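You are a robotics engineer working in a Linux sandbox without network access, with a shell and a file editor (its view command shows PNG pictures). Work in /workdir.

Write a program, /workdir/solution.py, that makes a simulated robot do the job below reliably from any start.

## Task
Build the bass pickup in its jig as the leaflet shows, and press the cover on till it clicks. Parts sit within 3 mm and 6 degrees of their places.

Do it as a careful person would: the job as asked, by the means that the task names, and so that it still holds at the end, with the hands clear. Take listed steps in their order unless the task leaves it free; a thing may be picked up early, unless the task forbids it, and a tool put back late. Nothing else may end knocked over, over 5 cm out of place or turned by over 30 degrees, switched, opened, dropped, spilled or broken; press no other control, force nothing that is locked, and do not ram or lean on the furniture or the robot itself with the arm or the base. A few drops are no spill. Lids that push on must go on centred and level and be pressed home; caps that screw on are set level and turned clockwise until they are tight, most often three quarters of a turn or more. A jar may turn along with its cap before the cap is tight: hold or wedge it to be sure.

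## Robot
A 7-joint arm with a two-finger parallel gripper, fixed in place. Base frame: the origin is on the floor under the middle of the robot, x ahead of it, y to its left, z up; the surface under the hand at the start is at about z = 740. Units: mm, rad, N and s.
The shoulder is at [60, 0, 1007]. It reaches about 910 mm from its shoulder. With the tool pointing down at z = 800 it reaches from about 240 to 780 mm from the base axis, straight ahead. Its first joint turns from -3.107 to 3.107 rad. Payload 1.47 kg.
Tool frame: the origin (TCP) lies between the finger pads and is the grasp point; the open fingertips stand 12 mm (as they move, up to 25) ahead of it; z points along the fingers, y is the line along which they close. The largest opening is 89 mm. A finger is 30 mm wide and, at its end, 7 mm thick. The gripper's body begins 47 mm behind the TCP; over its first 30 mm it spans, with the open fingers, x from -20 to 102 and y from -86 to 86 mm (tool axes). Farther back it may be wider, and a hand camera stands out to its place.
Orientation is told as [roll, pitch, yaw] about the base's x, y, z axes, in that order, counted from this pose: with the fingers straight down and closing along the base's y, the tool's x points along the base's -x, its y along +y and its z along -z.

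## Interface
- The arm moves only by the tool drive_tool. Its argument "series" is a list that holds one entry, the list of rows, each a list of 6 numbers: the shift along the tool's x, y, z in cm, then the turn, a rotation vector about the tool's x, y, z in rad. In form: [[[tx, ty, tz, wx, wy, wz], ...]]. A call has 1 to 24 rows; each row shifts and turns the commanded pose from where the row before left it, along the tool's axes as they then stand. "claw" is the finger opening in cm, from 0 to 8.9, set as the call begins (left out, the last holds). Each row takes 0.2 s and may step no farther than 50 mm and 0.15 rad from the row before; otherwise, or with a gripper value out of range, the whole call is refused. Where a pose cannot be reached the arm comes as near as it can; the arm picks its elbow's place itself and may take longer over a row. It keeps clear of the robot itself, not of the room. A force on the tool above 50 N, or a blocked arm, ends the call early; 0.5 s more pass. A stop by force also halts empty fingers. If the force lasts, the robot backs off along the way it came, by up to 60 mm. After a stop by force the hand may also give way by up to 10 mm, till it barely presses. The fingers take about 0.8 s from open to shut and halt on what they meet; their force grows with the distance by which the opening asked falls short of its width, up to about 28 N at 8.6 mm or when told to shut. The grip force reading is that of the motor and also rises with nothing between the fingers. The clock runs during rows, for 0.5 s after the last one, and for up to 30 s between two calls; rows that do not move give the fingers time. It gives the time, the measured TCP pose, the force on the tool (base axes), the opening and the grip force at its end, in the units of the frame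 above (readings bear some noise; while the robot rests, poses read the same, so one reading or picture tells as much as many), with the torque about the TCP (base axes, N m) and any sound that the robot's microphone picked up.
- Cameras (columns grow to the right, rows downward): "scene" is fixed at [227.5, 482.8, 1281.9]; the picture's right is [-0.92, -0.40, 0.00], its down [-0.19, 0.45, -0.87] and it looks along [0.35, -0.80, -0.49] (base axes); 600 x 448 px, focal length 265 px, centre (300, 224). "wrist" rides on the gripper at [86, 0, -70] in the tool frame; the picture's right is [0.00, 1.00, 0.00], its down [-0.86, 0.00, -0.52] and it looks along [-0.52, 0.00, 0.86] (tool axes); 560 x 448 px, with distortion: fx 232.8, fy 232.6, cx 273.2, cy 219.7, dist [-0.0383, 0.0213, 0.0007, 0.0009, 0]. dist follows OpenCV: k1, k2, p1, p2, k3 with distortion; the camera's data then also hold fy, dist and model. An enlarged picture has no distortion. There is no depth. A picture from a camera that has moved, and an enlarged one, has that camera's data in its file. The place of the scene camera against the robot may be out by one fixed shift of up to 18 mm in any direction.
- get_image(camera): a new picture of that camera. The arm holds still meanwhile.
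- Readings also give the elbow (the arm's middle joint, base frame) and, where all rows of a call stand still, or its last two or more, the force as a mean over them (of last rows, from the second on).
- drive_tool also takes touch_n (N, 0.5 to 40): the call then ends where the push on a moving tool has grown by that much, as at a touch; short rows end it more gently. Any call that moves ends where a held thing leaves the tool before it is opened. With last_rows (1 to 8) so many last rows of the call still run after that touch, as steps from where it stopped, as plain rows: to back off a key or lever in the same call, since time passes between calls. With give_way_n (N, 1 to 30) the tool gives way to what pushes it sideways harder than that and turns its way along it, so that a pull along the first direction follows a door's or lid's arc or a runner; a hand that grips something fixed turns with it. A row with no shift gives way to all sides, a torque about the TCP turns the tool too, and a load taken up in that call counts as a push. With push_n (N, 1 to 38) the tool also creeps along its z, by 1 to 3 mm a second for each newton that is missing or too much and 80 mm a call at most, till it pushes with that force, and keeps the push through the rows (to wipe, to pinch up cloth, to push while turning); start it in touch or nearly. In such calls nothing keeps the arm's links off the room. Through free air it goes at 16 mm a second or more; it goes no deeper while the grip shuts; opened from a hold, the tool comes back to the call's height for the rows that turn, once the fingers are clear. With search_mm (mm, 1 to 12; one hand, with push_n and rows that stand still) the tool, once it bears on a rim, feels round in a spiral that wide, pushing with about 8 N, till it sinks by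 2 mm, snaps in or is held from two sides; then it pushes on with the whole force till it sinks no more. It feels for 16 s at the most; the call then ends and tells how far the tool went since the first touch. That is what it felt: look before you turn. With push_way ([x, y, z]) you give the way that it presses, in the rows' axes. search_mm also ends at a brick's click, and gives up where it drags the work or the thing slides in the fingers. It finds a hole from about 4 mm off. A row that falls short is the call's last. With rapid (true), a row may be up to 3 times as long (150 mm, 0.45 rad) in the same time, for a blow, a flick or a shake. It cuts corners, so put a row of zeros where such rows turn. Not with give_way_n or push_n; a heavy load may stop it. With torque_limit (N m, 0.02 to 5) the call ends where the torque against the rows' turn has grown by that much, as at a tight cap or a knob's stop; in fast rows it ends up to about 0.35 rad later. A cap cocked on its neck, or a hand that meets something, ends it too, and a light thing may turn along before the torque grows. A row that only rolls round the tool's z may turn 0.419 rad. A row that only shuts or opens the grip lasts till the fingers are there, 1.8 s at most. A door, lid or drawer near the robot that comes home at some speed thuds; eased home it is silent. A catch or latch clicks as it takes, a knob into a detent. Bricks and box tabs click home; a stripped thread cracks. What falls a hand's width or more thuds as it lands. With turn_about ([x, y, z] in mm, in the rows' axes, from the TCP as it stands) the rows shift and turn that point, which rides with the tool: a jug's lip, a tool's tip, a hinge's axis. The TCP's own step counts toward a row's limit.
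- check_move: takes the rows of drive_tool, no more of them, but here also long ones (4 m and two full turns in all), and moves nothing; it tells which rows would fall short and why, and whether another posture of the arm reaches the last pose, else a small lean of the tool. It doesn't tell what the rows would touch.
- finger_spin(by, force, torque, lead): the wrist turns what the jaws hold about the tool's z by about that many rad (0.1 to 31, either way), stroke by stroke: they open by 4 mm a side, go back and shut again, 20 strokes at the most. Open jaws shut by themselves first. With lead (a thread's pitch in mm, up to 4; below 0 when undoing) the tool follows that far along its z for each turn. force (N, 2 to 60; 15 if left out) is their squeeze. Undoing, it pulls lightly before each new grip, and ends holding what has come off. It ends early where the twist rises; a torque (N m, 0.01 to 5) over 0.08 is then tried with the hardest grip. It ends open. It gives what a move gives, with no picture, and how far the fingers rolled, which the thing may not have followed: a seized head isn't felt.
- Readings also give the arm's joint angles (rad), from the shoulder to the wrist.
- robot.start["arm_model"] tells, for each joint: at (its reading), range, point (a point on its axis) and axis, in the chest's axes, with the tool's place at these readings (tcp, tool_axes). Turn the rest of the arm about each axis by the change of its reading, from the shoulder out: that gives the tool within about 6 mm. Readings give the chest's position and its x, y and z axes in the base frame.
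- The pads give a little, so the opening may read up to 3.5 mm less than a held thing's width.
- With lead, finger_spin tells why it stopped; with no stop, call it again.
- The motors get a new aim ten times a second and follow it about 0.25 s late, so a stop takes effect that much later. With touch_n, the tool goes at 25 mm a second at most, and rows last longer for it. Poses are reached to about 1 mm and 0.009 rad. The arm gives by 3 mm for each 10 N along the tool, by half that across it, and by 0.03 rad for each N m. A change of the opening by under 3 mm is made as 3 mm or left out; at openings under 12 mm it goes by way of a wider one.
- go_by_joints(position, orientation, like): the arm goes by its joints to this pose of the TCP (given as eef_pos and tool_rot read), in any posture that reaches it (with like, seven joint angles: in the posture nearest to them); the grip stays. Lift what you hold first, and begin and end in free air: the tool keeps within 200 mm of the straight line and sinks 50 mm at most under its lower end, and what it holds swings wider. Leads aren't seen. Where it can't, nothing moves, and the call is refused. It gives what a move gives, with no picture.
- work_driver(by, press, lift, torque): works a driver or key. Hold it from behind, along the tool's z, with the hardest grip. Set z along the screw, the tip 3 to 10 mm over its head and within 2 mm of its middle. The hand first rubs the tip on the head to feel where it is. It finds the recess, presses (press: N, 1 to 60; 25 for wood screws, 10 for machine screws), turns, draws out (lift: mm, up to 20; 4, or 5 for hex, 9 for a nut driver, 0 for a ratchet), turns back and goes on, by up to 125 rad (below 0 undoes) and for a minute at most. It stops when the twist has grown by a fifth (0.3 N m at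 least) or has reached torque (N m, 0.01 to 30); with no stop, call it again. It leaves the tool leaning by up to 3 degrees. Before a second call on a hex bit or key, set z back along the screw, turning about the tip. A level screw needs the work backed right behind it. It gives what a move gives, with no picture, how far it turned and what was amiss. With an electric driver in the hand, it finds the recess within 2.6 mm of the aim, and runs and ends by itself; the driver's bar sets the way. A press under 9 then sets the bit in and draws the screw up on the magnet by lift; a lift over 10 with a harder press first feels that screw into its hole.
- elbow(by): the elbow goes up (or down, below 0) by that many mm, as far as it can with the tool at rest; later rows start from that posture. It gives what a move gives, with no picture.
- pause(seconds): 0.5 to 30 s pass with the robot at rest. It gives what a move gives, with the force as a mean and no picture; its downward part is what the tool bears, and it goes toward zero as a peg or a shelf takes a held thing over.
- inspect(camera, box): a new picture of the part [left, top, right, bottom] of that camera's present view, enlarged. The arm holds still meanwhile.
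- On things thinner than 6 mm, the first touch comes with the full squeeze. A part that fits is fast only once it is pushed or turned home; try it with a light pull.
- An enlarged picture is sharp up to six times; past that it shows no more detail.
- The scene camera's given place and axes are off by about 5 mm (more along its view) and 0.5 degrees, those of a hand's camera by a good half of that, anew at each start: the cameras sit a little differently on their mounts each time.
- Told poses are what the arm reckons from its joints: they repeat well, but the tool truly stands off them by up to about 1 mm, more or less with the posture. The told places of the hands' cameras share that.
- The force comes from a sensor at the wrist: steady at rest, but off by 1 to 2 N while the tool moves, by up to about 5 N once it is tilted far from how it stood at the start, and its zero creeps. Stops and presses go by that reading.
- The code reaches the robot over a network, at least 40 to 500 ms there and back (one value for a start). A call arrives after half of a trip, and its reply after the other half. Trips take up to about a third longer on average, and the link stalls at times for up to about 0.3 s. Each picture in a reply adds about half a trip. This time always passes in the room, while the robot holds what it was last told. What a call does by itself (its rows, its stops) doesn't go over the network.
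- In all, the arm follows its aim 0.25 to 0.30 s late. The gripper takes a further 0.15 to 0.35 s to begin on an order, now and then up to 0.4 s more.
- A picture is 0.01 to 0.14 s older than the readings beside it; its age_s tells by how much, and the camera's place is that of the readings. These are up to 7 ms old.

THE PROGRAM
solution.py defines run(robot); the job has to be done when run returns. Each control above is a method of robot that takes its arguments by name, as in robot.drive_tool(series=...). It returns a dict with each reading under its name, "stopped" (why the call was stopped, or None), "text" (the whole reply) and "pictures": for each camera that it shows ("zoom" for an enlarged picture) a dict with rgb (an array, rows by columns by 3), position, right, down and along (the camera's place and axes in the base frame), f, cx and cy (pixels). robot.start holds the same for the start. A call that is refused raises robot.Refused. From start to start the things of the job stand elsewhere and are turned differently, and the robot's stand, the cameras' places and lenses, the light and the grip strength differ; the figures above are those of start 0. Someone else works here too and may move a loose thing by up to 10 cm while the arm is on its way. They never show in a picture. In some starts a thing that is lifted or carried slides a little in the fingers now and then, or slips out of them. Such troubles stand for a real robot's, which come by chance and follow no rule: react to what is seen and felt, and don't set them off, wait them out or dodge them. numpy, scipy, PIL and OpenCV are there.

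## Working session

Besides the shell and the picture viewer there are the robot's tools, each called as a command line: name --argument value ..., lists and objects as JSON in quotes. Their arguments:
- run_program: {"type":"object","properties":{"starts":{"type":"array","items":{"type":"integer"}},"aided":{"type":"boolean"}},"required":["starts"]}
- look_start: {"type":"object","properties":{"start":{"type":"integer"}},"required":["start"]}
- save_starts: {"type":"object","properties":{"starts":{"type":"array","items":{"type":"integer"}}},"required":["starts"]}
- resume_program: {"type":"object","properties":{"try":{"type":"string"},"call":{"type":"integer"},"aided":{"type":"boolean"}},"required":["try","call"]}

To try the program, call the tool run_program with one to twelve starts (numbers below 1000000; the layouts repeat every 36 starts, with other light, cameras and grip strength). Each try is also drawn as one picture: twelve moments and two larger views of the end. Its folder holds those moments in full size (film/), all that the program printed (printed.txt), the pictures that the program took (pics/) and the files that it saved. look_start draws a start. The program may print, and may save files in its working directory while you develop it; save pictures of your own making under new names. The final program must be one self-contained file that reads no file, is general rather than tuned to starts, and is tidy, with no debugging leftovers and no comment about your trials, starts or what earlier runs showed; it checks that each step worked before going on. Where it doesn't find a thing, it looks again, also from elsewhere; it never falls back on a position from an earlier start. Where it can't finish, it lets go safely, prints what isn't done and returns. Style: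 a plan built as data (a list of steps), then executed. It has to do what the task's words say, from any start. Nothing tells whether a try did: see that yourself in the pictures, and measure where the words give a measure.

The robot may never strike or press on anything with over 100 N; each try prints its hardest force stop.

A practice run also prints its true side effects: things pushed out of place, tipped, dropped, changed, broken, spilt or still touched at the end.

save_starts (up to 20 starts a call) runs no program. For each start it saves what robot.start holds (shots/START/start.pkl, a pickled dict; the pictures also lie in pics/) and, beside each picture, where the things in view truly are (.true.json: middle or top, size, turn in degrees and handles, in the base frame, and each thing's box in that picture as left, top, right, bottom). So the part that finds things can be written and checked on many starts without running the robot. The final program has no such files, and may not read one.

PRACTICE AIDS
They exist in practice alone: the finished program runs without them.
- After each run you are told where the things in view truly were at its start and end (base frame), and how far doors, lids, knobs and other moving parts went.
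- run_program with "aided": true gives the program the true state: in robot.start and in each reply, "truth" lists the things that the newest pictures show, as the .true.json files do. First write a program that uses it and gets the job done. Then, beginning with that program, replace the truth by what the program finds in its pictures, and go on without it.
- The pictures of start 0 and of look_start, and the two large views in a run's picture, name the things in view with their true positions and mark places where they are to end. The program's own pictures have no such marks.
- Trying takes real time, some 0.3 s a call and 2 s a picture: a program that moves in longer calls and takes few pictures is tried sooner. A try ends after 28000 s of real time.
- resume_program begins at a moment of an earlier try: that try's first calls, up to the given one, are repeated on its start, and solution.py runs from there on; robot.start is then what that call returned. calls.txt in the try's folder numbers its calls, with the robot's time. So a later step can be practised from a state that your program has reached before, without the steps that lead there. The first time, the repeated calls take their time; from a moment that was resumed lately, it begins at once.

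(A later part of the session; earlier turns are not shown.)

```bash
cd /workdir && cat src/40_hand.py src/50_calibration.py src/55_survey.py
```

```text
# ---------------------------------------------------------------- the arm

TRAVEL = BENCH + 100.0      # at this height the TCP and what it holds pass over everything on the bench


class Hand:
    """The arm with its gripper and its camera."""

    def __init__(self, robot):
        self.robot = robot
        self.rise = 0.0         # added to the told height, so that the bench is felt at BENCH
        self.latched = False    # a snap has been heard, and no pop since
        self.read(robot.start)
        picture = robot.start["pictures"]["wrist"]
        self.told_mount = inverse(self.pose) @ camera_pose(picture)
        self.camera = Camera(self.told_mount)
        self.focus, self.axis = picture["f"], np.array([picture["cx"], picture["cy"]])
        self.picture_size = np.array(picture["rgb"].shape[1::-1])

    def read(self, reply):
        self.reply, self.opening = reply, reply["opening"]
        turn = Rotation.from_euler("xyz", reply["tool_rot"]).as_rotvec()
        self.pose = frame(reply["eef_pos"] + self.rise * UP, turn) @ FINGERS_DOWN
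        self.force = np.array(reply.get("mean force", reply["wrist_force"]))
        heard = str(reply.get("heard"))
        self.latched = (self.latched or "snap" in heard) and "pop" not in heard

    @property
    def place(self):
        return self.pose[:3, 3]

    def drive(self, rows, **options):
        """Runs the rows and tells why they were cut short, if they were."""
        for first in range(0, len(rows), 24):
            try:
                self.read(self.robot.drive_tool(series=[np.array(rows[first:first + 24]).tolist()], **options))
            except self.robot.Refused as reason:
                raise Trouble(f"a move was refused: {reason}") from reason
            if self.reply["stopped"]:
                break
        return self.reply["stopped"]

    def rows_through(self, goals, stride):
        """Rows along straight lines, turning the way round that the last joint allows."""
        wound = np.pi - self.reply["joint angles"][6]
        twists = [wound + (twist(self.pose) - wound + np.pi) % (2 * np.pi) - np.pi, *map(twist, goals)]
        corners = [np.r_[pose[:3, 3], turn + bearing(pose[:3, 3]), yaw_and_lean(pose)[1]]
                   for pose, turn in zip([self.pose, *goals], twists)]
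        poses = [self.pose]
        for a, b in zip(corners, corners[1:]):
            count = int(max(np.linalg.norm((b - a)[:3]) / stride, (abs(b - a)[3] + np.linalg.norm((b - a)[4:])) / 0.14)) + 1
            poses += [tool_pose(p[:3], p[3], p[4:]) for p in np.linspace(a, b, count + 1)[1:]]
        return [np.r_[move[:3, 3] / 10, turn_of(move)] for move in (inverse(a) @ b for a, b in zip(poses, poses[1:]))]

    def go(self, *goals, stride=40.0, within=2.0, **options):
        """Moves through free air and checks that it has arrived."""
        for _ in range(3):
            stopped = self.drive([*self.rows_through(goals, stride), np.zeros(6)], **options)
            if stopped and "left the tool" not in stopped:
                raise Trouble(f"the arm was stopped: {stopped}")
            miss = inverse(goals[-1]) @ self.pose
            if np.linalg.norm(miss[:3, 3]) < within and np.linalg.norm(turn_of(miss)) < within / 100:
                return
            say("miss", miss[:3, 3], turn_of(miss), self.reply["joint angles"], self.reply["text"][:200])
            goals = goals[-1:]
        raise Trouble("the arm does not get there")

    def travel(self, goal, height=TRAVEL, **options):
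        """Up, across and down. The arm's readings shift with its posture, so it keeps to one kind of posture."""
        stops = []
        if np.linalg.norm((goal - self.pose)[:2]) > 8:
            stops = [shifted(pose, (height - pose[2, 3]) * UP) for pose in (self.pose, goal) if pose[2, 3] < height - 2]
        self.go(*stops, goal, **options)
        if abs(self.reply["joint angles"][2]) > 1.2 and tilt(goal) < 0.4:
            say("unwind", self.reply["joint angles"])
            self.unwind(shifted(goal, max(0, BENCH + 200 - goal[2, 3]) * UP))
            self.go(goal, **options)
            say("unwound", self.reply["joint angles"])

    def unwind(self, goal):
        """Goes high above the bench to the goal, into the posture with the elbow up and the upper arm unrolled."""
        self.lift(max(0, goal[2, 3] - self.place[2]))
        posture = [bearing(goal[:3, 3]), 0.3, 0, 1.8, 0, 1.2, np.pi - twist(goal)]
        angles = Rotation.from_matrix((goal @ FINGERS_DOWN)[:3, :3]).as_euler("xyz")
        with suppress(self.robot.Refused):
            self.read(self.robot.go_by_joints(position=goal[:3, 3].tolist(), orientation=angles.tolist(), like=posture))

    def lift(self, height):
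        """Goes straight up, as far as the arm can."""
        top = self.place[2] + height
        for _ in range(2):
            if top - self.place[2] > 3:
                self.shift((top - self.place[2]) * UP, stride=10 + height / 8)

    def shift(self, by, stride=10.0, **options):
        """Shifts the commanded pose, which keeps a fine setting as it is."""
        count = int(np.linalg.norm(by) / stride) + 1
        return self.drive([np.r_[by @ self.pose[:3, :3] / count / 10, 0, 0, 0]] * count + [np.zeros(6)], **options)

    def touch(self, by, force=3.0):
        """Creeps on until it touches something, and tells whether it did."""
        return bool(self.shift(by, stride=max(1.5, np.linalg.norm(by) / 22), touch_n=force))

    def feel(self, place, yaw, opening, push=0):
        """Touches that place with the fingertips, tells how much higher it is, and may then push on it."""
        aim = tool_pose(place + fingertip(opening) * UP, yaw)
        self.travel(shifted(aim, 16 * UP), claw=opening / 10)
        touched = self.touch(aim[:3, 3] - 8 * UP - self.place)
        higher = self.place[2] - aim[2, 3]
        say("press", round(higher, 2), self.force, (self.place - aim[:3, 3])[:2])
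        if touched and push:
            self.drive([np.zeros(6)] * 6, push_n=push)
            say("push", push, round(self.place[2] - aim[2, 3], 2), self.force, self.latched)
        self.lift(aim[2, 3] + max(16, higher + 8) - self.place[2])
        return higher

    def grip(self, opening):
        self.drive([np.zeros(6)] * 2, claw=np.clip(opening, 0, 89) / 10)

    def picture(self, centre, width):
        """An enlarged picture about that pixel."""
        half = self.picture_size / self.picture_size[0] * np.clip(width, 94, self.picture_size[0]) / 2
        centre = np.clip(centre, half, self.picture_size - half)
        box = np.rint([*(centre - half), *(centre + half)]).astype(int).tolist()
        return View(self.robot.inspect(camera="wrist", box=box)["pictures"]["zoom"], self.pose, self.opening, self.camera)

    def look(self, points, margin=8.0):
        """An enlarged picture that shows the points with a margin (mm) around them."""
        local = apply(inverse(self.pose @ self.camera.mount), points)
        pixels = self.axis + self.focus * local[:, :2] / local[:, 2:]
        extent = np.ptp(pixels, axis=0) + 2 * margin * self.focus / local[:, 2].mean()
        return self.picture((pixels.min(0) + pixels.max(0)) / 2, (extent / self.picture_size).max() * self.picture_size[0])


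# ---------------------------------------------------------------- the camera's true seat

def calibrate(hand, jig):
    """Looks at the jig from several sides to find out how the camera sits on the gripper."""
    marks = np.array([(x, y, JIG_FLOOR) for x, y in grid((-60, 60), (-35, 35))])
    sights = []
    for yaw, back, side, height in ((0.5, 0, 0, 75), (1.0, 0, 0, 75), (1.5, 0, 0, 75),
                                    (0.5, 50, 40, 170), (0.5, -30, -50, 120)):
        hand.travel(tool_pose(jig.centre + height * UP, yaw * np.pi) @ frame((back, side, 0)))
        view = hand.look(jig.skin(), 15)
        guesses = variations(jig.pose, jig.pose, x=span(18, 2), y=span(18, 2), z=span(15, 3), rz=span(0.09, 0.03))
        pose, share = best_fits(jig.shape, guesses, view, ANYHOW, 2.0)[0]
        note("calibration", view, [Thing("jig", pose)], share)
        if share > 0.7:
            sights.append((view, view.project(apply(pose, marks))))
    if len(sights) < 4:
        raise Trouble("the jig is not plain enough to set the camera by")

    def trial(change):
        hand.camera.mount = hand.told_mount @ frame(change[:3], change[3:6] / 200)
        return jig.pose @ frame((*change[6:8], 0), (0, 0, change[8] / 60))

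    def misses(change):
        places = apply(trial(change), marks)
        return np.concatenate([0.02 * change[:6], *((view.project(places) - pixels).ravel() / view.scale(jig.centre)
                                                    for view, pixels in sights)])

    result = least_squares(misses, np.zeros(9), loss="soft_l1", f_scale=0.3)
    jig.pose = trial(result.x)
    say("calibration", result.x.round(2), np.abs(result.fun[6:]).reshape(-1, 8).max(1).round(2))


def feel_height(hand, jig):
    """Touches the jig's floor, so that heights as seen and as felt agree."""
    higher = hand.feel(apply(jig.pose, JIG_FLOOR * UP), np.pi / 2, 0)
    if abs(higher) > 6:
        raise Trouble("the jig is not as high as it looks")
    hand.rise -= higher
    hand.camera.mount = shifted(hand.camera.mount, -higher * UP)
    say("rise", hand.rise)
    hand.shift(30 * UP)


def set_up(hand, ground):
    """Finds the jig, with its y axis toward the robot, and sets the camera by it."""
    jig = next(ground.guesses("jig", 1, 0.4), None)
    if jig is None:
        raise Trouble("the jig is not to be seen")
    calibrate(hand, jig)
    feel_height(hand, jig)
    return jig


# ---------------------------------------------------------------- the bench

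STOCK = {"stand": 1, "cover": 1, "plate": 1, "rest": 1, "coil": 2, "magnet": 1, "pole": 8}


def overview(hand, aside):
    """Pictures of the whole bench from above, every part of it from two sides. The stops lie that far aside."""
    stops = [(450, y) for y in (-330, -110, 110, 330)] + [(630, 310), (690, 110), (690, -110), (630, -310)]
    stops = np.add(stops, (0, aside))
    hand.unwind(tool_pose((*stops[0], BENCH + 260), np.pi / 2))
    views = []
    for yaw, way in ((np.pi / 2, 1), (1.5 * np.pi, -1)):
        for x, y in stops[::way]:
            hand.travel(tool_pose((x, y, BENCH + 260), yaw), stride=48, within=40)
            views.append(hand.picture(np.array([hand.axis[0] - 30 * way * (x > 500), 0]), 280))
            note("overview", views[-1])
    hand.camera.bench_tint = np.median([view.tint()[::8, ::8] for view in views], (0, 1, 2))
    return views


class Bench:
    """What stands where."""

    def __init__(self, hand):
        self.hand, self.jig, self.things = hand, None, []
        self.clutter = np.empty((0, 3))     # points on top of all else that is in the way
        self.patches = []                   # cells of small things that are not recognised
        self.sound = False                  # all has been as expected since the last survey
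        self.upset = False                  # something has gone wrong since the start
        self.asides = itertools.cycle((0, 35, -35))     # each survey looks from other places

    def loose(self, kind):
        return [thing for thing in self.things if thing.kind == kind and not thing.placed]

    def missing(self, kind):
        return STOCK[kind] - sum(thing.kind == kind for thing in self.things)

    def others(self, thing):
        return [other for other in self.things if other is not thing]

    def on_jig(self, thing):
        half = np.array(self.jig.shape.size) / 2
        return box_distance(thing.skin(), [(self.jig.pose, half * (-1, -1, 2), half * (1, 1, 10))]).min() < 0

    def survey(self, wanted):
        """Finds everything anew, and takes more pains over poles and the wanted kind."""
        views = overview(self.hand, next(self.asides))
        if self.jig is None:
            self.jig = set_up(self.hand, Ground(views))
        ground = Ground(views, [self.jig, *(thing for thing in self.things if thing.placed)])
        self.things = ground.known
        for kind in STOCK:
            ground.find(kind, self.missing(kind))
        self.chart(ground)
        for kind in dict.fromkeys((wanted, "pole")):
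            self.hunt(kind, ground)
        self.chart(ground)
        self.sound = True
        say("survey", " ".join(f"{t.kind}({t.centre[0]:.0f},{t.centre[1]:.0f},{np.degrees(tilt(t.pose)):.0f})" for t in self.things if not t.placed))

    def chart(self, ground):
        """Takes large unknown things to rise as steeply as the leaflet, and small ones to be low."""
        large, self.patches = ground.remainder()
        heights = np.where(large, 30 + 1.75 * CELL * ndimage.distance_transform_edt(large), 11.0 * sum(self.patches))
        points = np.dstack([CELLS, BENCH + heights])
        self.clutter = np.vstack([points[::2, ::2][large[::2, ::2]], points[(heights > 0) & ~large]])

    def hunt(self, kind, ground):
        """Takes close looks for missing things: at unknown patches, then on top of other things."""
        shape = SHAPES[kind]
        spacing = 2.0 if shape.round else 3.0
        areas = [around(CELLS[cells].mean(0), np.ptp(CELLS[cells], axis=0).max() / 4 + 10, spacing) for cells in self.patches[:8]]
        for thing in sorted(self.things, key=lambda t: t.shape.size[0] * (t is not self.jig or not self.upset)):
            if not thing.placed and not thing.shape.round:
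                length, width = thing.shape.size[:2]
                areas.append(apply(thing.pose, [(*p, 0) for p in grid(span(length / 2, spacing), span(width / 2, spacing))])[:, :2])
        for area in areas:
            if self.missing(kind) and (thing := self.examine(kind, area)):
                ground.add(thing)

    def examine(self, kind, area):
        """Looks for a thing of the kind whose middle is in the area. One pose has to fit from three sides."""
        shape, boxes = SHAPES[kind], boxes_of(self.things)
        places = on_top(area, boxes)
        views = [self.look_down(places, np.pi / 2, shape.size[0] / 2 + 10)]
        fits, likely = search(kind, places, views[0], boxes), []
        note("examine", views[0], [Thing(kind, fits[0][0])], fits[0][1], self.things)
        for pose, share in fits:
            thing = Thing(kind, pose)
            if share > max(0.4, fits[0][1] - 0.25) and all(np.linalg.norm(thing.centre - other.centre) > 8 for other in likely):
                likely.append(thing)
        if not likely:
            return None
        points = np.vstack([thing.skin() for thing in likely[:4]])
        views += [self.look_down(points, turn, 15) for turn in (np.pi, 1.5 * np.pi)]
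        pose, share = ranked(confirm(thing, views, boxes) for thing in likely[:4])[0]
        note("second look", views[1], [Thing(kind, pose)], share)
        note("second look", views[2], [Thing(kind, pose)], share)
        say("examine", kind, len(likely), show(pose), round(share, 2))
        return Thing(kind, pose) if share > (0.46 if shape.round else 0.55) else None

    def look_down(self, points, turn, margin):
        """A close picture of the points, with the tool at that twist."""
        place = (points.min(0) + points.max(0)) / 2
        place[2] = TRAVEL
        place[:2] = SHOULDER[:2] + (place - SHOULDER)[:2] * np.clip(np.hypot(*(place - SHOULDER)[:2]), 290, 680) / np.hypot(*(place - SHOULDER)[:2])
        self.hand.travel(tool_pose(place, bearing(place) + turn), claw=8.9, within=20)
        return self.hand.look(points, margin)

    def free_spots(self, thing):
        """Places within easy reach that lie far from everything, the roomiest first."""
        spots = np.array(grid(range(360, 641, 20), range(-380, 301, 20)), float)
        taken = np.vstack([self.clutter, *(other.skin() for other in self.others(thing))])
        room = KDTree(taken[:, :2]).query(spots)[0]
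        merit = np.minimum(room, 110) - 0.05 * np.linalg.norm(spots - self.jig.centre[:2], axis=1)
        return [(*spots[i], BENCH) for i in np.argsort(-merit)[:60:6]]
```

```bash
cd /workdir && cat src/60_grasps.py src/70_work.py src/80_plan.py
```

```text
# ---------------------------------------------------------------- choosing a grasp

@dataclass
class Handling:
    depth: float        # how far the fingertips reach down the part's sides
    spare: float        # how much wider than the part the fingers open
    offset: float       # how far off its middle ...
    pitch: float        # ... and how slanted it may be held when it goes into its seat
    hover: float        # height over the seat for the last look
    play: float         # how much too high it may feel in its seat
    touches: tuple      # where along the seated part the fingertips feel its height ...
    opening: float      # ... and with what opening


HANDLING = {
    "plate": Handling(5.5, 7, 3.5, 0.04, 12, 1.2, (-12, 12), 20),
    "magnet": Handling(5.0, 10, 19, 0.3, 12, 0.9, (-18, 18), 0),
    "coil": Handling(7.0, 10, 23, 0.3, 16, 2.0, (-25, 25), 0),
    "pole": Handling(9.5, 10, 3.5, 0.16, 25, 2.2, (8,), 0),
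    "cover": Handling(12.0, 10, 25, 0.3, 28, 2.4, (0,), 38),
}
STEEP = 1.13            # the slant at which a lying pole is taken, so that it can be stood up


@dataclass
class Grasp:
    tool: np.ndarray
    way: np.ndarray     # the direction in which the tool comes in
    opening: float
    width: float
    to_floor: bool      # the fingertips go on until they touch what the thing lies on
    direct: bool = False    # the part can go straight into its seat
    cost: float = 0.0


def squeezed(thing, tool):
    """The thing's pose in the tool frame, once the pads have centred and squared it."""
    hold = inverse(tool) @ thing.pose @ frame(thing.shape.middle)
    axes, closing = hold[:3, :3], np.array([0.0, 1.0, 0.0])
    if thing.shape.round and abs(axes[1, 2]) < 0.7:
        along = unit(axes[:, 2] * (1, 0, 1))
        axes = np.column_stack([np.cross(closing, along), closing, along])
    across = axes[:, np.abs(axes[1]).argmax()]
    axes = frame(turn=turn_between(across * np.sign(across[1]), closing))[:3, :3] @ axes
    hold[:3, :3] = max((axes * flip for flip in thing.shape.flips), key=lambda a: np.diag(a) @ (-0.1, 0.1, -1))
    hold[1, 3] = 0
    return hold @ frame(-thing.shape.middle)


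def fit_for_seat(kind, hold):
    """Whether a part that is held like this can go straight into its seat."""
    handling, size = HANDLING[kind], SHAPES[kind].size
    tips = apply(inverse(hold), (0, 0, fingertip(size[1])))
    return (abs(hold[1, 1]) > 0.95 and -hold[2, 2] > np.cos(handling.pitch) and abs(tips[0]) < handling.offset
            and size[2] - tips[2] < handling.depth + (0.0 if kind == "plate" else 3.0))


def handles(thing):
    """What the fingers may take of the thing: the pose of its middle, its size, and the depths to take it at.
    A plate can be taken by a pair of pins, and by its thin edges only where it lies flat."""
    middle, size = thing.attitude()
    depth = HANDLING[thing.kind].depth
    body = [(middle, size, (depth, 0.6 * depth) if depth > 6 else (depth,))]
    if thing.kind != "plate":
        return body
    size = np.array([PIN_WIDTH, 2 * ROW + PIN_WIDTH, PIN_TOP - COLLAR_TOP])
    pins = [(thing.pose @ frame((x, 0, PIN_TOP - size[2] / 2)), size, (size[2] - 1.5,)) for x in (-PIN, PIN)]
    return pins + body * int(tilt(middle) < 0.05)


def grip_choices(thing):
    """Ways to set the fingers on the thing: cost, the handle seen along the fingers' width, its size, offset, depth, pitch, roll."""
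    choices = []
    for middle, size, depths in handles(thing):
        standing, lying = thing.shape.round and size[2] > size[0], thing.shape.round and size[2] < size[0]
        rolls = span(0.35 if size[2] > 12 and not thing.shape.round else 0.0, 0.07)
        for spin in np.arange(0, 2 * np.pi, np.pi / (12 if standing else 2)):
            handle = middle @ frame(turn=spin * UP), size if abs(np.cos(spin)) > 0.5 else size[[1, 0, 2]]
            length, width, height = handle[1]
            if 6 < width < 80:
                offsets = span(12, 3) if length < 15 else span(length / 2 + 3, 6)
                for offset, depth, pitch, roll in itertools.product(offsets, depths, span(0.35, 0.07), rolls):
                    cost = abs(offset) / np.clip(length / 2, 5, 20) + 5 * abs(pitch) + 10 * abs(roll) + lying + 2 * (depth < depths[0])
                    choices.append((cost, *handle, offset, depth + abs(roll) * width / 2, pitch, roll))
            if lying and length > width:
                choices.append((0.0, *handle, length / 2 - 7, height, STEEP, 0.0))
    return sorted(choices, key=lambda choice: choice[0])


def grasps(thing, floor):
    """The ways to take the thing that are within reach, each after a cost that none of the later ones is below."""
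    for base, handle, (length, width, height), offset, depth, pitch, roll in grip_choices(thing):
        side = np.sign(pitch) * (length > 15)       # slanted fingers take a long thing with their lower corner
        lead = 9 * side * (pitch < STEEP)
        tool = (handle @ frame((offset + lead, 0, height / 2 - depth), (roll, pitch, 0))
                @ FINGERS_DOWN @ frame((15 * side, 0, -fingertip(width))))
        if not in_reach(tool) or not in_reach(shifted(tool, (TRAVEL - tool[2, 3]) * UP)) or lowest(body_boxes(tool)) < BENCH + 3:
            continue
        for spare in (HANDLING[thing.kind].spare, 5):
            tips = apply(tool, [(x, y * ((width + spare) / 2 + 7), fingertip(width)) for x, y in grid((-15, 15), (-1, 1))])
            too_deep = floor - tips[:, 2].min()
            bite = depth - max(0, too_deep) - abs(roll) * width / 2
            if bite > 3.2:
                grasp = Grasp(shifted(tool, max(0, too_deep) * UP), -handle[:3, 2], width + spare, width, too_deep > -0.5)
                grasp.direct = abs(roll) < 0.2 and fit_for_seat(thing.kind, squeezed(thing, grasp.tool))
                grasp.cost = (base + 0.1 * abs(twist(tool) - np.pi / 2) + 0.5 * (spare == 5) + 3 * (not grasp.direct)
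                              + max(0, min(5, height) - bite))
                yield base, grasp


def room(tool, opening, shut, points):
    """How near the hand comes to the points. The body counts as 4 mm larger than it is."""
    distances = []
    for boxes, margin in ((finger_boxes(tool, opening, shut), 0), (body_boxes(tool), 4)):
        ends = corners(boxes)
        near = points[((points > ends.min(0) - 12) & (points < ends.max(0) + 12)).all(1)]
        distances.append(box_distance(near, boxes).min() - margin if len(near) else 8.0)
    return min(distances)


def bears_on(other, thing):
    """Whether the other thing would be upset when the thing is lifted."""
    middle, size = thing.attitude()
    if other.shape.round:
        over = (middle, -size / 2 - 1.5, size / 2 + (1.5, 1.5, 30))
    else:
        over = (middle, size / 2 * (-1, -1, 1) + (1, 1, -1.5), size / 2 + (-1, -1, 30))
    return other.centre[2] > thing.centre[2] + 1 and box_distance(other.skin(), [over]).min() < 0


def alike(a, b):
    move = inverse(a) @ b
    return np.linalg.norm(move[:3, 3]) < 4 and np.linalg.norm(turn_of(move)) < 0.06


def choose_grasp(bench, thing, keep=(), failed=()):
    """The best grasp, and the parts that have to be moved away before it."""
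    others = bench.others(thing)
    movable = [other for other in others if other.kind in HANDLING and not other.placed and other not in keep]
    fixed = np.vstack([bench.clutter, *(other.skin() for other in others if other not in movable)])
    fixed = fixed[np.linalg.norm(fixed - thing.centre, axis=1) < 130 + 2 * (fixed[:, 2] - BENCH)]
    skins = {other: other.skin() for other in movable if np.linalg.norm(other.centre - thing.centre) < 160}
    on_it = {other for other in skins if bears_on(other, thing)}
    floor = max(thing.skin()[:, 2].min(), on_top(thing.centre[None, :2], boxes_of(others), thing.centre[2] - 1)[0, 2])
    best, least = None, np.inf
    for base, grasp in grasps(thing, floor):
        if base + 4 * len(on_it) >= least:
            break
        hand = shifted(grasp.tool, -1.5 * grasp.way), grasp.opening, grasp.width
        if grasp.cost >= least or (free := room(*hand, fixed)) < 0.7:
            continue
        rooms = {other: room(*hand, skin) for other, skin in skins.items()}
        in_way = on_it | {other for other in rooms if rooms[other] < 1.2}
        free = min([free, *(rooms[other] for other in rooms if other not in in_way)])
        cost = grasp.cost + 4 * len(in_way) + 0.4 * max(0, 5 - free) + 2 * sum(alike(grasp.tool, tool) for tool in failed)
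        if cost < least:
            best, least = (grasp, [other for other in skins if other in in_way]), cost
    if best is None:
        raise Trouble(f"there is no room to take the {thing.kind}")
    return best


def choose_parking(bench, thing, hold, width):
    """A pose on a free spot in which the held thing can be let go:
    upright if that can be, else tipped so that it falls upright, else on the side that it lay on."""
    points = np.vstack([bench.clutter, *(other.skin() for other in bench.others(thing))])
    as_it_lay = Thing(thing.kind, FINGERS_DOWN @ hold)
    as_it_lay = (inverse(as_it_lay.attitude()[0]) @ as_it_lay.pose)[:3, :3]
    spots = bench.free_spots(thing)
    for axes, spot, turn in itertools.product((*turns((0, -0.75, 0.75)), as_it_lay), spots, (0.5, 0.75, 1, 1.5, 0)):
        pose = resting(thing.shape, [spot], turns(yaws=(bearing(spot) + turn * np.pi,)) @ axes)[0]
        pose = shifted(pose, max(0, BENCH - lowest(finger_boxes(pose @ inverse(hold), width + 10))) * UP)
        tool = pose @ inverse(hold)
        if (tool[2, 2] < -0.6 and in_reach(tool) and lowest(body_boxes(tool)) > BENCH + 3
                and room(tool, width + 10, width, points) > 6):
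            return pose
    raise Trouble(f"there is no room to put the {thing.kind} down")


# ---------------------------------------------------------------- moving parts

class Worker:
    """Takes parts, carries them and sets them down."""

    def __init__(self, robot):
        self.hand = Hand(robot)
        self.bench = Bench(self.hand)
        self.held = self.hold = self.width = None   # the thing in the fingers, its pose in the tool frame, its width there
        self.failed = []                            # tool poses of grasps that came to nothing

    def check_grip(self):
        kind = self.held.kind
        if self.hand.opening < 2:
            self.held = None
            raise Trouble(f"the {kind} is not in the fingers")
        if abs(self.hand.opening - self.width + 0.5) > 2.5:
            raise Trouble(f"the {kind} sits wrongly in the fingers")

    def fetch(self, thing, keep=()):
        """Moves away what hinders, checks from close by where the thing is, and takes it."""
        hand, bench = self.hand, self.bench
        grasp, in_way = choose_grasp(bench, thing, keep, self.failed)
        for looks in range(6):
            hand.travel(shifted(grasp.tool, 45 * UP), claw=grasp.opening / 10, within=8)
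            self.look_at(thing)
            grasp, in_way = choose_grasp(bench, thing, keep, self.failed)
            if in_way:
                self.fetch(in_way[0], (*keep, thing))
                self.park()
            elif looks or np.linalg.norm(turn_of(inverse(hand.pose) @ grasp.tool)) < 0.4:
                self.take(thing, grasp)
                return grasp
        raise Trouble(f"the {thing.kind} is hemmed in")

    def look_at(self, thing):
        view, boxes = self.hand.look(thing.skin(), 14), boxes_of(self.bench.others(thing))
        pose, share = locate(thing, view, boxes)
        if share > 0:
            share = max(share, agreement(Thing(thing.kind, pose), [view], boxes))
        note("look", view, [Thing(thing.kind, pose)], share, self.bench.others(thing))
        say("look", thing.kind, show(pose), round(share, 2), "moved", (pose - thing.pose)[:3, 3])
        if share < (LIKELY - 0.1 if thing.shape.round else LIKELY):
            raise Trouble(f"the {thing.kind} is not where it was")
        thing.pose = pose

    def take(self, thing, grasp):
        hand, place = self.hand, grasp.tool[:3, 3]
        self.failed.append(grasp.tool)
        hand.go(shifted(grasp.tool, 45 * UP), shifted(grasp.tool, -20 * grasp.way), claw=grasp.opening / 10)
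        for _ in range(2):
            hand.touch(place + 4 * grasp.to_floor * grasp.way - hand.place)
            say("down", f"cost {grasp.cost:.1f} lean {np.degrees(tilt(grasp.tool)):.0f} twist {twist(grasp.tool):.1f} open {grasp.opening:.0f} floor {grasp.to_floor}", hand.place - grasp.tool[:3, 3], hand.force)
            if (short := (place - hand.place) @ grasp.way) < 1.2:
                break
        if short > 2:
            raise Trouble(f"the fingers do not get down beside the {thing.kind}")
        hand.grip(0)
        self.held, self.hold, self.width = thing, squeezed(thing, hand.pose), grasp.width
        say("grip", hand.opening, hand.force)
        self.check_grip()
        hand.shift(-25 * grasp.way)
        self.check_grip()
        self.failed.pop()

    def clear_height(self, aim):
        """How high the TCP has to pass on its way to the aim. What is carried low cannot fall far."""
        top = max(BENCH + SHAPES["pole"].size[2], corners(boxes_of(self.bench.others(self.held)))[:, 2].max())
        hangs = [tool[2, 3] - lowest(finger_boxes(tool, self.width) + Thing(self.held.kind, tool @ self.hold).boxes())
                 for tool in (self.hand.pose, aim)]
        return top + max(hangs) + 14

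    def carry(self, goal):
        aim = goal @ inverse(self.hold)
        self.hand.travel(aim, self.clear_height(aim), stride=25)
        self.check_grip()

    def hover(self, goal, height):
        """Carries the held thing to that height over the goal and sees how it sits in the fingers."""
        hand, thing = self.hand, self.held
        self.carry(shifted(goal, height * UP))
        thing.pose = hand.pose @ self.hold
        view = hand.look(thing.skin(), 12)
        slack = (3, 0.3, 0.7, 0.01, 0.03, 0.01)
        pose, share = fit(thing.shape, thing.pose, [view], slack, 1.5, axes=hand.pose)
        if share < PLAIN:
            slid = variations(thing.pose, hand.pose @ frame((0, 0, 20)), x=span(12, 1.2), z=span(7, 1), ry=span(0.36, 0.04))
            other = best_fits(thing.shape, slid, view, slack, 1.0, view.fingers, hand.pose)[0]
            if other[1] > share + 0.08:
                pose, share = other
        note("hover", view, [Thing(thing.kind, pose)], share)
        say("hover", thing.kind, round(share, 2), "slid", (inverse(hand.pose) @ pose - self.hold)[:3, 3], turn_of(inverse(thing.pose) @ pose) * 1000)
        if share > 0.5:
            thing.pose, self.hold = pose, inverse(hand.pose) @ pose
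        return share > 0.5

    def release(self, spare):
        hand = self.hand
        self.held.pose, self.held = hand.pose @ self.hold, None
        hand.grip(hand.opening + spare)
        if tilt(hand.pose) > 0.6:
            hand.shift(-20 * hand.pose[:3, 2])
        hand.lift(45)

    def park(self):
        """Sets the held thing down on a free spot."""
        hand, bench, thing = self.hand, self.bench, self.held
        self.hover(choose_parking(bench, thing, self.hold, self.width), 30)
        goal = choose_parking(bench, thing, self.hold, self.width)
        aim = goal @ inverse(self.hold)
        self.carry(shifted(goal, 25 * UP))
        hand.touch(aim[:3, 3] - 5 * UP - hand.place, 2.0)
        if hand.place[2] > aim[2, 3] + 1.5:
            hand.touch(aim[:3, 3] - 5 * UP - hand.place)
        say("park", thing.kind, show(goal), hand.place - aim[:3, 3], hand.force)
        self.check_grip()
        if hand.place[2] > aim[2, 3] + 7:
            bench.clutter = np.vstack([bench.clutter, apply(goal, thing.shape.skin)])
            raise Trouble(f"something lies where the {thing.kind} was to be put down")
        self.release(10)
        thing.pose = goal

    def seat(self, goal, ledge):
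        """Lowers the held part into its seat, as far as the fingertips get above the ledge (a height).
        Tells whether it was let go there."""
        hand, thing = self.hand, self.held
        handling = HANDLING[thing.kind]
        for _ in range(3):
            if not self.hover(goal, handling.hover) or not fit_for_seat(thing.kind, self.hold):
                return False
            aim = goal @ inverse(self.hold)
            hand.go(shifted(aim, handling.hover * UP))
            fall = max(0.0, ledge - lowest(finger_boxes(aim, self.width)))
            bottom = aim[:3, 3] + fall * UP
            shallow = fall < 1.5 and thing.kind != "cover"      # a touch alone does not tell its seat from the rim
            hand.touch(bottom - 2 * UP - hand.place)
            say("touch", hand.place - aim[:3, 3], f"fall {fall:.1f}", hand.force)
            self.check_grip()
            if shallow or hand.place[2] > bottom[2] + 2:
                hand.drive([np.zeros(6)] * 2, push_n=8, search_mm=2)
                say("search", hand.place - aim[:3, 3], hand.force, str(hand.reply["stopped"])[16:70])
                self.check_grip()
            if hand.place[2] < bottom[2] + handling.play + 0.6:
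                self.release(min(8, handling.spare))
                return True
            hand.lift(aim[2, 3] + handling.hover - hand.place[2])
        raise Trouble(f"the {thing.kind} does not go into its seat")

    def recover(self):
        """Puts down what is still held and backs off."""
        hand = self.hand
        self.bench.sound, self.bench.upset = False, True
        if self.held:
            try:
                self.check_grip()
                self.park()
            except Trouble:
                self.lower()
        hand.lift(TRAVEL - hand.place[2])

    def lower(self):
        """Sets the held thing down right where it is."""
        if self.held:
            self.hand.touch((BENCH - self.hand.place[2]) * UP)
            self.release(10)


# ---------------------------------------------------------------- the plan

@dataclass
class Fit:
    """A part goes into its seat."""
    name: str
    kind: str
    seat: tuple             # from the middle of the plate's underside
    ledge: float = 0.0      # where the fingertips come to rest if the part has to drop the last bit

    def goal(self, bench):
        return bench.jig.pose @ frame(JIG_FLOOR * UP + self.seat)

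    def do(self, worker):
        bench = worker.bench
        if not bench.sound or not bench.loose(self.kind):
            if bench.jig and self.is_done(worker):
                return
            bench.survey(self.kind)
        if not bench.loose(self.kind):
            raise Trouble(f"no {self.kind} is to be seen")
        goal = self.goal(bench)
        thing = easiest(bench, bench.loose(self.kind), worker.failed)
        for _ in range(5):
            if not (worker.fetch(thing).direct and worker.seat(goal, goal[2, 3] - self.seat[2] + self.ledge)):
                worker.park()
            elif self.is_done(worker):
                bench.things.remove(thing)
                return
            else:
                say("TROUBLE", self.name, "not in its seat")
        raise Trouble(f"the {self.kind} cannot be got into its seat")

    def is_done(self, worker):
        """Looks whether the part is at its seat, and feels whether it is as low as it should be, if need be after a push."""
        hand, bench = worker.hand, worker.bench
        goal, shape, handling = self.goal(bench), SHAPES[self.kind], HANDLING[self.kind]
        hand.travel(tool_pose(apply(goal, (0, 0, shape.size[2] + 60)), heading(goal)), claw=4.0 if shape.round else 8.0, within=8)
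        view = hand.look(apply(goal, shape.skin), 14)
        guesses = variations(goal, goal, x=span(1, 1), y=span(1, 1), z=np.arange(0, 12, 1.0))
        pose, share = best_fits(shape, guesses, view, (0.5, 0.5, 3, *[0.005 if shape.round else 0.05] * 3), 0.8,
                                boxes_of(thing for thing in bench.things if thing.placed))[0]
        note("placed", view, [Thing(self.kind, pose)], share)
        misses = apply(inverse(goal) @ pose, shape.skin) - shape.skin
        say("placed", self.kind, round(share, 2), misses.mean(0), np.abs(misses).max(0))
        if share < LIKELY - 0.1:
            return False
        for along in handling.touches:
            spot = apply(goal, (along, 0, shape.size[2])), heading(goal), handling.opening
            if not any(-2 < hand.feel(*spot, push) < handling.play for push in (0, 7, 0)):
                return False
        bench.things.append(Thing(self.kind, goal, placed=True))
        return True


@dataclass
class Click:
    """The cover is pressed on until it clicks."""
    name: str

    def do(self, worker):
        cover = next(thing for thing in worker.bench.things if thing.placed and thing.kind == "cover")
        for along, force in ((0, 24), (0, 34), (25, 34), (-25, 34)):
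            worker.hand.feel(apply(cover.pose, (along, 0, cover.shape.size[2])), heading(cover.pose), HANDLING["cover"].opening, force)
            if worker.hand.latched:
                return
        raise Trouble("the cover does not click")


def easiest(bench, things, failed):
    """The thing that takes the least to get at, unless one has fallen onto the jig."""
    things = [thing for thing in things if bench.on_jig(thing)] or things
    efforts = dict.fromkeys(things, np.inf)
    for thing in things if len(things) > 1 else ():
        with suppress(Trouble):
            grasp, in_way = choose_grasp(bench, thing, failed=failed)
            efforts[thing] = grasp.cost + 4 * len(in_way)
        if efforts[thing] < 1:
            break
    return min(things, key=efforts.get)


PLAN = [
    Fit("plate into the jig", "plate", (0, 0, 0)),
    Fit("magnet into the plate's recess", "magnet", (0, 0, RECESS_FLOOR), PLATE_TOP),
    Fit("far coil onto its pins", "coil", (0, -ROW, COLLAR_TOP)),
    Fit("near coil onto its pins", "coil", (0, ROW, COLLAR_TOP), COIL_TOP),
    *(Fit(f"pole {number} into the {coil} coil", "pole", (x, y, PLATE_TOP), COIL_TOP)
      for coil, y in (("far", -ROW), ("near", ROW)) for number, x in enumerate(HOLES, 1)),
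    Fit("cover over the coils", "cover", (0, 0, PLATE_TOP)),
    Click("press the cover till it clicks"),
]
TRIES = 6


def carry_out(step, worker):
    for _ in range(TRIES):
        try:
            step.do(worker)
            return True
        except Trouble as trouble:
            print(f"{step.name}: {trouble}")
            say("TROUBLE", step.name, trouble)
            with suppress(Trouble):
                worker.recover()
    return False


def run(robot):
    worker = Worker(robot)
    left = list(PLAN)
    while left and carry_out(left[0], worker):
        left.pop(0)
    with suppress(Trouble):
        worker.hand.lift(100)
    print("Not done: " + "; ".join(step.name for step in left) if left else "The pickup is built.")
```

```bash
cd /workdir && cat dev/hooks.py dev/inject.py dev/build.sh dev/surveys.py dev/view.py; ls dev; ls runs 2>/dev/null | tail -5; ls
```

```text
# ================================================================ dev hooks
import pickle, time as _time, traceback, cProfile, pstats
np.set_printoptions(precision=1, suppress=True, linewidth=200)
LOG, TEXT, SPY = [], [], []
def show(T): return f"{T[:3,3]} yaw {np.degrees(heading(T)):.1f} tilt {np.degrees(tilt(T)):.1f}"
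def note(tag, view, things=(), share=None, known=()):
    if tag == 'guess': return
    LOG.append(dict(tag=tag, png=cv2.imencode('.png', view.rgb)[1], f=view.focus, axis=view.axis, tool=view.tool, mount=view.camera.mount,
                    tint=view.camera.bench_tint, fingers=view.fingers, things=[(t.kind, t.pose.copy()) for t in things], share=share,
                    known=[(t.kind, t.pose.copy(), t.placed) for t in known]))
def say(*a):
    TEXT.append(f"[{SPY[0].calls} p{len(LOG) - 1}] " + " ".join(str(x) for x in a).replace("\n", " "))
    open('log.txt', 'a').write(TEXT[-1] + "\n")
class Spy:
    def __init__(self, robot):
        self.robot, self.start, self.Refused, self.calls = robot, robot.start, robot.Refused, 0
    def __getattr__(self, name):
        def call(**kw):
            self.calls += 1
            try: o = getattr(self.robot, name)(**kw)
            except self.Refused as e:
                self.calls -= 1; say('EVENT refused', name, str(e)[:150]); raise
            if 'joint angles' in o: open('joints.txt', 'a').write(f"{self.calls} {name} {o['eef_pos']} {o['tool_rot']} {o['joint angles']} {o['opening']} {o['wrist_force']}\n")
            if o.get('heard') or (o.get('stopped') and 'touch_n' not in kw and 'search_mm' not in kw) or 'left the tool' in str(o.get('stopped')): say('EVENT', o.get('heard'), str(o.get('stopped')).split(';')[0][:90], o['eef_pos'])
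            return o
        return call
_run, _Worker, WORKER = run, Worker, []
def Worker(robot):
    WORKER.append(_Worker(robot)); return WORKER[0]
def run(robot):
    SPY.append(Spy(robot)); t0 = _time.process_time(); prof = cProfile.Profile() if abs(robot.start['eef_pos'][0] - PROFILE) < 1 else None
    try: prof.runcall(_run, SPY[0]) if prof else _run(SPY[0])
    finally:
        w = WORKER[0]; say('cpu', round(_time.process_time() - t0))
        if prof: pstats.Stats(prof, stream=open('prof.txt', 'w')).sort_stats('cumulative').print_stats('solution', 45)
        pickle.dump(LOG, open('log.pkl', 'wb'))
        pickle.dump(dict(mount=w.hand.camera.mount, tint=w.hand.camera.bench_tint, jig=w.bench.jig and w.bench.jig.pose, truth=[]), open('more.pkl', 'wb'))
PROFILE = -1

# ---- practice only: lets carried parts fall, to try the recovery
_hover, DROPS = _Worker.hover, dict(n=0, rng=None)
CHANCE = dict(plate=0.5, magnet=0.45, coil=0.4, pole=0.5, cover=0.6)
PLAN[:] = [s for i, s in enumerate(PLAN) if i not in (5, 7, 8, 10, 11)]
def hover(self, goal, height):
    hand = self.hand
    if DROPS['rng'] is None: DROPS['rng'] = np.random.default_rng(int(hand.robot.start['pictures']['wrist']['rgb'].sum()) % 100000)
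    rng, end = DROPS['rng'], shifted(goal, height * UP) @ inverse(self.hold)
    if np.linalg.norm((end - hand.pose)[:2, 3]) > 40 and DROPS.get(self.held.kind, 0) < 2 and tilt(end) < 0.3 and rng.random() < CHANCE[self.held.kind]:
        DROPS[self.held.kind] = DROPS.get(self.held.kind, 0) + 1
        way = (hand.place - end[:3, 3]) * (1, 1, 0)
        stop = shifted(end, unit(way) * min(np.linalg.norm(way), rng.uniform(0, 90)) + max(0, self.clear_height(end) - end[2, 3]) * UP)
        hand.travel(stop, self.clear_height(end), stride=25)
        say('INJECT', self.held.kind, hand.place, 'jig', self.bench.jig.centre)
        hand.drive([np.r_[-unit(way) @ hand.pose[:3, :3] * 0.8, 0, 0, 0]] * 4, claw=min(8.9, hand.opening / 10 + 0.8))
        hand.grip(0)
    return _hover(self, goal, height)
_Worker.hover = hover

def carry_out(step, worker):
    stuck = 0
    for _ in range(9):
        try:
            step.do(worker)
            return True
        except Trouble as trouble:
            say("TROUBLE", step.name, trouble)
            stuck = 0 if any('INJECT' in l for l in TEXT[-4:]) else stuck + 1
            if stuck > 1: return False
            with suppress(Trouble):
                worker.recover()
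    return False
#!/bin/bash
cd /workdir; cat src/*.py dev/hooks.py "$@" > solution.py; python3 -m py_compile solution.py && wc -l solution.py
import sys; sys.path.insert(0,'/workdir')
from dev.tools import *
from dev.view import load
def surveys(name):
    """yields (index, views, placed things incl. jig)"""
    L=load(name); more=pickle.load(open(f'/workdir/runs/{name}/more.pkl','rb'))
    i=0; placed=[]
    while i<len(L):
        if L[i]['tag']=='overview':
            views=[e['view'] for e in L[i:i+16]]
            cam=Camera(more['mount']); 
            for v in views: v.camera=cam
            cam.bench_tint=np.median([v.tint()[::8,::8] for v in views],(0,1,2))
            nxt=next((e for e in L[i+16:] if e['known']),None)
            if nxt: placed=[Thing(*k) for k in nxt['known'] if k[2]]
            yield i,views,[Thing('jig',more['jig']),*placed]
            i+=16
        else: i+=1
import sys; sys.path.insert(0,'/workdir')
from dev.tools import *
def load(run):
    L=pickle.load(open((glob.glob(f'/workdir/runs/{run}/log.pkl') or glob.glob(f'/workdir/runs/{run}*/log.pkl'))[0],'rb'))
    for e in L:
        v=View(dict(rgb=cv2.imdecode(e['png'],1),f=e['f'],cx=e['axis'][0],cy=e['axis'][1]),e['tool'],89,Camera(e['mount'],e['tint']));v.fingers=e['fingers'];e['view']=v
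        e['things']=[Thing(*t) for t in e['things']]
    return L
if __name__=='__main__':
    L=load(sys.argv[1])
    if len(sys.argv)==2:
        print(' | '.join(f"{i} {e['tag']} {e['things'][0].kind if e['things'] else ''} {'' if e['share'] is None else round(e['share'],2)}" for i,e in enumerate(L)))
    else:
        idx=[]
        for a in sys.argv[2].split(','):
            idx+=list(range(int(a.split('-')[0]),min(len(L),int(a.split('-')[-1])+1)))
        k=float(sys.argv[3]) if len(sys.argv)>3 else 1.0; plain=len(sys.argv)>4
        sheet([label(overlay(L[i]['view'],[] if plain else L[i]['things'],k),f"{i} {L[i]['tag']} {'' if L[i]['share'] is None else round(L[i]['share'],2)}") for i in idx],min(len(idx),max(1,int(3.2/k))))
build.sh
collect.py
digest.py
dims.py
evalexam.py
evalfind.py
evalfind2.py
evalplan.py
fk.py
gauge.py
hand0.py
hooks.py
inject.py
lg.sh
mech1.py
pick.py
posture.py
probe1.py
probe2.py
sub.py
survey0.py
surveys.py
tools.py
view.py
020_start50
020_start52
020_start54
020_start56
020_start58
__pycache__
dev
layouts.py
mont.py
old
pics
runs
shots
solution.py
src
start0
tmp
```

```bash
cd /workdir && cp -r src old/src_d && cat dev/tools.py dev/pick.py dev/lg.sh dev/sub.py dev/evalexam.py; ls runs | tail -24; nproc
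```

```text
import sys,glob,pickle
sys.path.insert(0,'/workdir')
import numpy as np, cv2
np.set_printoptions(precision=2,suppress=True,linewidth=170)
_src="".join(open(f).read() for f in sorted(glob.glob("/workdir/src/*.py")))+"\nNOTES=[]\ndef say(*a): print(*a)\ndef show(T): return f'{T[:3,3]} yaw {np.degrees(heading(T)):.1f} tilt {np.degrees(tilt(T)):.1f}'\ndef note(tag,view,things=(),share=None,known=()): NOTES.append((tag,view,[Thing(t.kind,t.pose.copy()) for t in things],share))\n"
open('/workdir/tmp/lib.py','w').write(_src)
sys.path.insert(0,'/workdir/tmp')
from lib import *
def overlay(view,things,k=1.5,boxes=()):
    im=cv2.resize(view.rgb,None,fx=k,fy=k,interpolation=cv2.INTER_CUBIC)[:,:,::-1].copy()
    for t in things:
        P,u,n,sh=(a[0] for a in view.outline(t.shape,t.pose[None]))
        sh&=~view.hidden(P,[*view.fingers,*boxes])
        for p in u[sh]: cv2.circle(im,tuple(int(x) for x in((p+.5)*k-.5)*8),7,(255,255,0),-1,cv2.LINE_AA,3)
    return im
def sheet(ims,cols=3,out='/workdir/tmp/a.png'):
    h=max(i.shape[0] for i in ims);w=max(i.shape[1] for i in ims);M=np.zeros((h*((len(ims)+cols-1)//cols),w*cols,3),np.uint8)
    for k,i in enumerate(ims): M[k//cols*h:k//cols*h+i.shape[0],k%cols*w:k%cols*w+i.shape[1]]=i
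    cv2.imwrite(out,M)
def label(im,s): cv2.putText(im,s,(4,16),0,.5,(0,255,255),1,cv2.LINE_AA);return im
def show(T): return f"{T[:3,3]} yaw {np.degrees(heading(T)):.1f} tilt {np.degrees(tilt(T)):.1f}"
import sys; sys.path.insert(0,'/workdir')
from dev.tools import *
from dev.view import load
# pick.py RUN k cols start:idx,idx start:idx ... ; a trailing p = plain
run,k,cols=sys.argv[1],float(sys.argv[2]),int(sys.argv[3]); ims=[]
for a in sys.argv[4:]:
    s,idx=a.split(':'); L=load(f'{run}_start{s}')
    for i in idx.split(','):
        e=L[int(i.rstrip('p'))]; ims.append(label(overlay(e['view'],[] if i.endswith('p') else e['things'],k),f"{s}:{i} {e['tag']} {'' if e['share'] is None else round(e['share'],2)}"))
sheet(ims,cols)
#!/bin/bash
# lg.sh RUN START FROM TO : log lines for calls FROM..TO
awk -v a=$3 -v b=$4 '{n=substr($1,2)+0} n>=a && n<=b && !/\] miss/' /workdir/runs/$1_start$2/log.txt | cut -c1-${5:-150}
def sub(f,a,b,n=1):
    s=open(f).read(); assert a in s,(f,a); assert n==0 or s.count(a)==n,(f,a,s.count(a)); open(f,'w').write(s.replace(a,b))
import sys; sys.path.insert(0,'/workdir')
from dev.tools import *
from dev.view import load
for d in sorted(glob.glob(f'/workdir/runs/{sys.argv[1]}_start*')):
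    name=d.split('/')[-1]; L=load(name)
    for i,e in enumerate(L):
        if e['tag']=='examine' and i+2<len(L) and L[i+1]['tag']=='second look':
            views=[L[i+k]['view'] for k in range(3)]; t=L[i+1]['things'][0]
            boxes=boxes_of([Thing(k,p) for k,p,_ in e['known']])
            per=[fit(t.shape,t.pose,[v],(1,1,1,0.005,0.005,0.005),1.6,boxes) for v in views]
            mv=[np.linalg.norm(apply(p,t.shape.middle)-t.centre) for p,_ in per]
            print(name[4:],i,t.kind,t.centre.round(0),f"tilt {np.degrees(tilt(t.pose)):3.0f} first {e['share']:.2f} joint {L[i+1]['share']:.2f} per",np.array([s for _,s in per]),f"mean {np.mean([s for _,s in per]):.2f}", np.round(mv,1))
018_start48
018_start55
018_start57
018_start61
018_start62
018_start65
018_start67
018_start71
019_start37
019_start39
019_start41
019_start42
019_start44
019_start47
019_start51
019_start53
020_start38
020_start43
020_start49
020_start50
020_start52
020_start54
020_start56
020_start58
2
```

```bash
cd /workdir && for s in 43 52 58; do echo == $s; grep -E "INJECT|TROUBLE|examine|survey|EVENT" runs/020_start$s/log.txt | cut -c1-210 | tail -14; done; ls runs/020_start58
```

```text
== 43
[548 p166] survey jig(597,-150,0) stand(557,35,0) cover(672,-176,0) rest(531,-311,0) pole(489,-43,0) pole(625,41,0) pole(672,-63,90) pole(517,-217,90) pole(782,-291,0)
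[555 p167] INJECT cover [ 645.2 -166.1  833.7] jig [ 597.1 -150.3  748. ]
[558 p167] TROUBLE cover over the coils the cover is not in the fingers
[619 p193] examine pole 1 [661.2 -60.5 744.7] yaw -106.1 tilt 90.0 0.73
[626 p196] examine pole 1 [ 505.5 -217.6  744.7] yaw -89.5 tilt 90.0 0.76
[632 p199] examine pole 1 [489.1 -43.  740. ] yaw 39.5 tilt 0.0 0.7
[632 p199] survey jig(597,-150,0) stand(557,35,0) rest(532,-310,0) pole(625,41,0) pole(782,-290,0) pole(672,-64,90) pole(517,-217,90) pole(489,-43,0)
[632 p199] TROUBLE cover over the coils no cover is to be seen
[691 p226] examine pole 1 [ 505.7 -217.6  744.7] yaw 91.9 tilt 90.0 0.74
[697 p229] examine pole 1 [661.4 -60.2 744.8] yaw 90.8 tilt 90.0 0.71
[703 p232] examine pole 1 [488.8 -42.6 740. ] yaw -58.4 tilt 0.0 0.68
[710 p235] examine pole 1 [ 782.1 -290.6  740. ] yaw 17.9 tilt 0.0 0.85
[710 p235] survey jig(597,-150,0) stand(557,36,0) rest(532,-310,0) pole(625,41,0) pole(517,-217,90) pole(672,-63,90) pole(489,-43,0) pole(782,-291,0)
[710 p235] TROUBLE cover over the coils no cover is to be seen
== 52
[246 p75] INJECT pole [634.5 -29.6 829.6] jig [647.2 -49.5 748. ]
[249 p75] TROUBLE pole 1 into the far coil the pole is not in the fingers
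[295 p95] examine pole 1 [718.  -70.  744.8] yaw -82.2 tilt 90.0 0.78
[302 p98] examine pole 1 [ 646.5 -177.7  740.1] yaw 2.4 tilt 0.0 0.85
[311 p102] examine pole 3 [619.8 -49.7 783.8] yaw 126.3 tilt 90.0 0.7
[311 p102] survey jig(647,-50,0) stand(607,135,0) cover(473,28,0) rest(582,-210,0) pole(535,134,0) pole(571,27,0) pole(732,73,0) pole(750,107,0) pole(703,-158,0) pole(729,-68,90) pole(646,-178,0) pole(629,-43,9
[383 p114] INJECT cover [585.1 -23.  829.6] jig [647.2 -49.5 748. ]
[386 p114] TROUBLE cover over the coils the cover is not in the fingers
[430 p134] examine pole 1 [718.  -70.  744.8] yaw 97.5 tilt 90.0 0.81
[430 p134] survey jig(647,-50,0) stand(607,136,0) cover(905,99,20) rest(582,-210,0) pole(732,72,0) pole(751,107,0) pole(646,-178,0) pole(703,-160,0) pole(729,-69,90)
[430 p134] TROUBLE cover over the coils there is no room to take the cover
[475 p154] examine pole 1 [740.3 -66.8 744.8] yaw 97.0 tilt 90.0 0.77
[475 p154] survey jig(647,-50,0) stand(608,135,0) cover(903,-98,24) rest(582,-209,0) pole(703,-159,0) pole(732,73,0) pole(751,107,0) pole(646,-177,0) pole(729,-68,90)
[478 p155] TROUBLE cover over the coils the cover is not where it was
== 58
[503 p151] TROUBLE cover over the coils the cover is not in the fingers
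[549 p171] examine pole 1 [705.7 -98.9 744.7] yaw 162.0 tilt 90.0 0.81
[555 p174] examine pole 1 [577.7   5.2 744.8] yaw -160.7 tilt 90.0 0.84
[555 p174] survey jig(647,-49,0) stand(607,135,0) cover(743,-18,0) rest(582,-210,0) pole(551,-52,0) pole(712,79,0) pole(766,221,0) pole(709,-88,90) pole(581,-6,90)
[563 p175] INJECT cover [651.7 -48.4 829.1] jig [646.9 -49.4 748. ]
[566 p175] TROUBLE cover over the coils the cover is not in the fingers
[622 p200] examine pole 1 [705.8 -99.1 744.7] yaw -17.8 tilt 90.0 0.81
[628 p203] examine pole 1 [577.4   5.1 744.8] yaw -160.7 tilt 90.0 0.84
[628 p203] survey jig(647,-49,0) stand(607,135,0) rest(582,-210,0) pole(551,-53,0) pole(712,79,0) pole(765,221,0) pole(709,-88,90) pole(581,-6,90)
[628 p203] TROUBLE cover over the coils no cover is to be seen
[683 p228] examine pole 1 [705.9 -98.9 744.8] yaw -18.3 tilt 90.0 0.82
[689 p231] examine pole 1 [577.4   5.1 744.8] yaw -160.3 tilt 90.0 0.82
[689 p231] survey jig(647,-49,0) stand(607,135,0) rest(582,-209,0) pole(551,-52,0) pole(712,79,0) pole(765,221,0) pole(709,-88,90) pole(581,-6,90)
[689 p231] TROUBLE cover over the coils no cover is to be seen
calls.txt
film
film.png
joints.txt
log.pkl
log.txt
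more.pkl
pics
printed.txt
solution.py
```

```bash
cd /workdir && python3 dev/view.py 020_start58 | tr '|' '\n' | sed -n '190,205p' | tr '\n' '|'; echo; python3 dev/view.py 020_start43 | tr '|' '\n' | sed -n '183,200p' | tr '\n' '|'; echo; python3 dev/view.py 020_start52 | tr '|' '\n' | sed -n '130,137p' | tr '\n' '|'
```

```text
 189 overview   | 190 overview   | 191 overview   | 192 overview   | 193 examine cover 0.0 | 194 examine cover 0.0 | 195 examine cover 0.36 | 196 examine cover 0.17 | 197 examine cover 0.29 | 198 examine pole 0.79 | 199 second look pole 0.81 | 200 second look pole 0.81 | 201 examine pole 0.74 | 202 second look pole 0.84 | 203 second look pole 0.84 | 204 placed cover 0.2 |
 182 overview   | 183 overview   | 184 overview   | 185 examine cover 0.09 | 186 examine cover 0.13 | 187 examine cover 0.0 | 188 examine cover 0.37 | 189 examine cover 0.18 | 190 examine cover 0.28 | 191 examine pole 0.68 | 192 second look pole 0.73 | 193 second look pole 0.73 | 194 examine pole 0.73 | 195 second look pole 0.76 | 196 second look pole 0.76 | 197 examine pole 0.74 | 198 second look pole 0.7 | 199 second look pole 0.7 |
 129 overview   | 130 overview   | 131 overview   | 132 examine pole 0.94 | 133 second look pole 0.81 | 134 second look pole 0.81 | 135 placed cover 0.37 | 136 overview   |
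```

```bash
cd /workdir && python3 dev/pick.py 020 0.9 3 58:195,195p,204p 43:185p,186p,188 && tail -5 runs/020_start58/printed.txt
```

```text
Not done: cover over the coils; press the cover till it clicks
```

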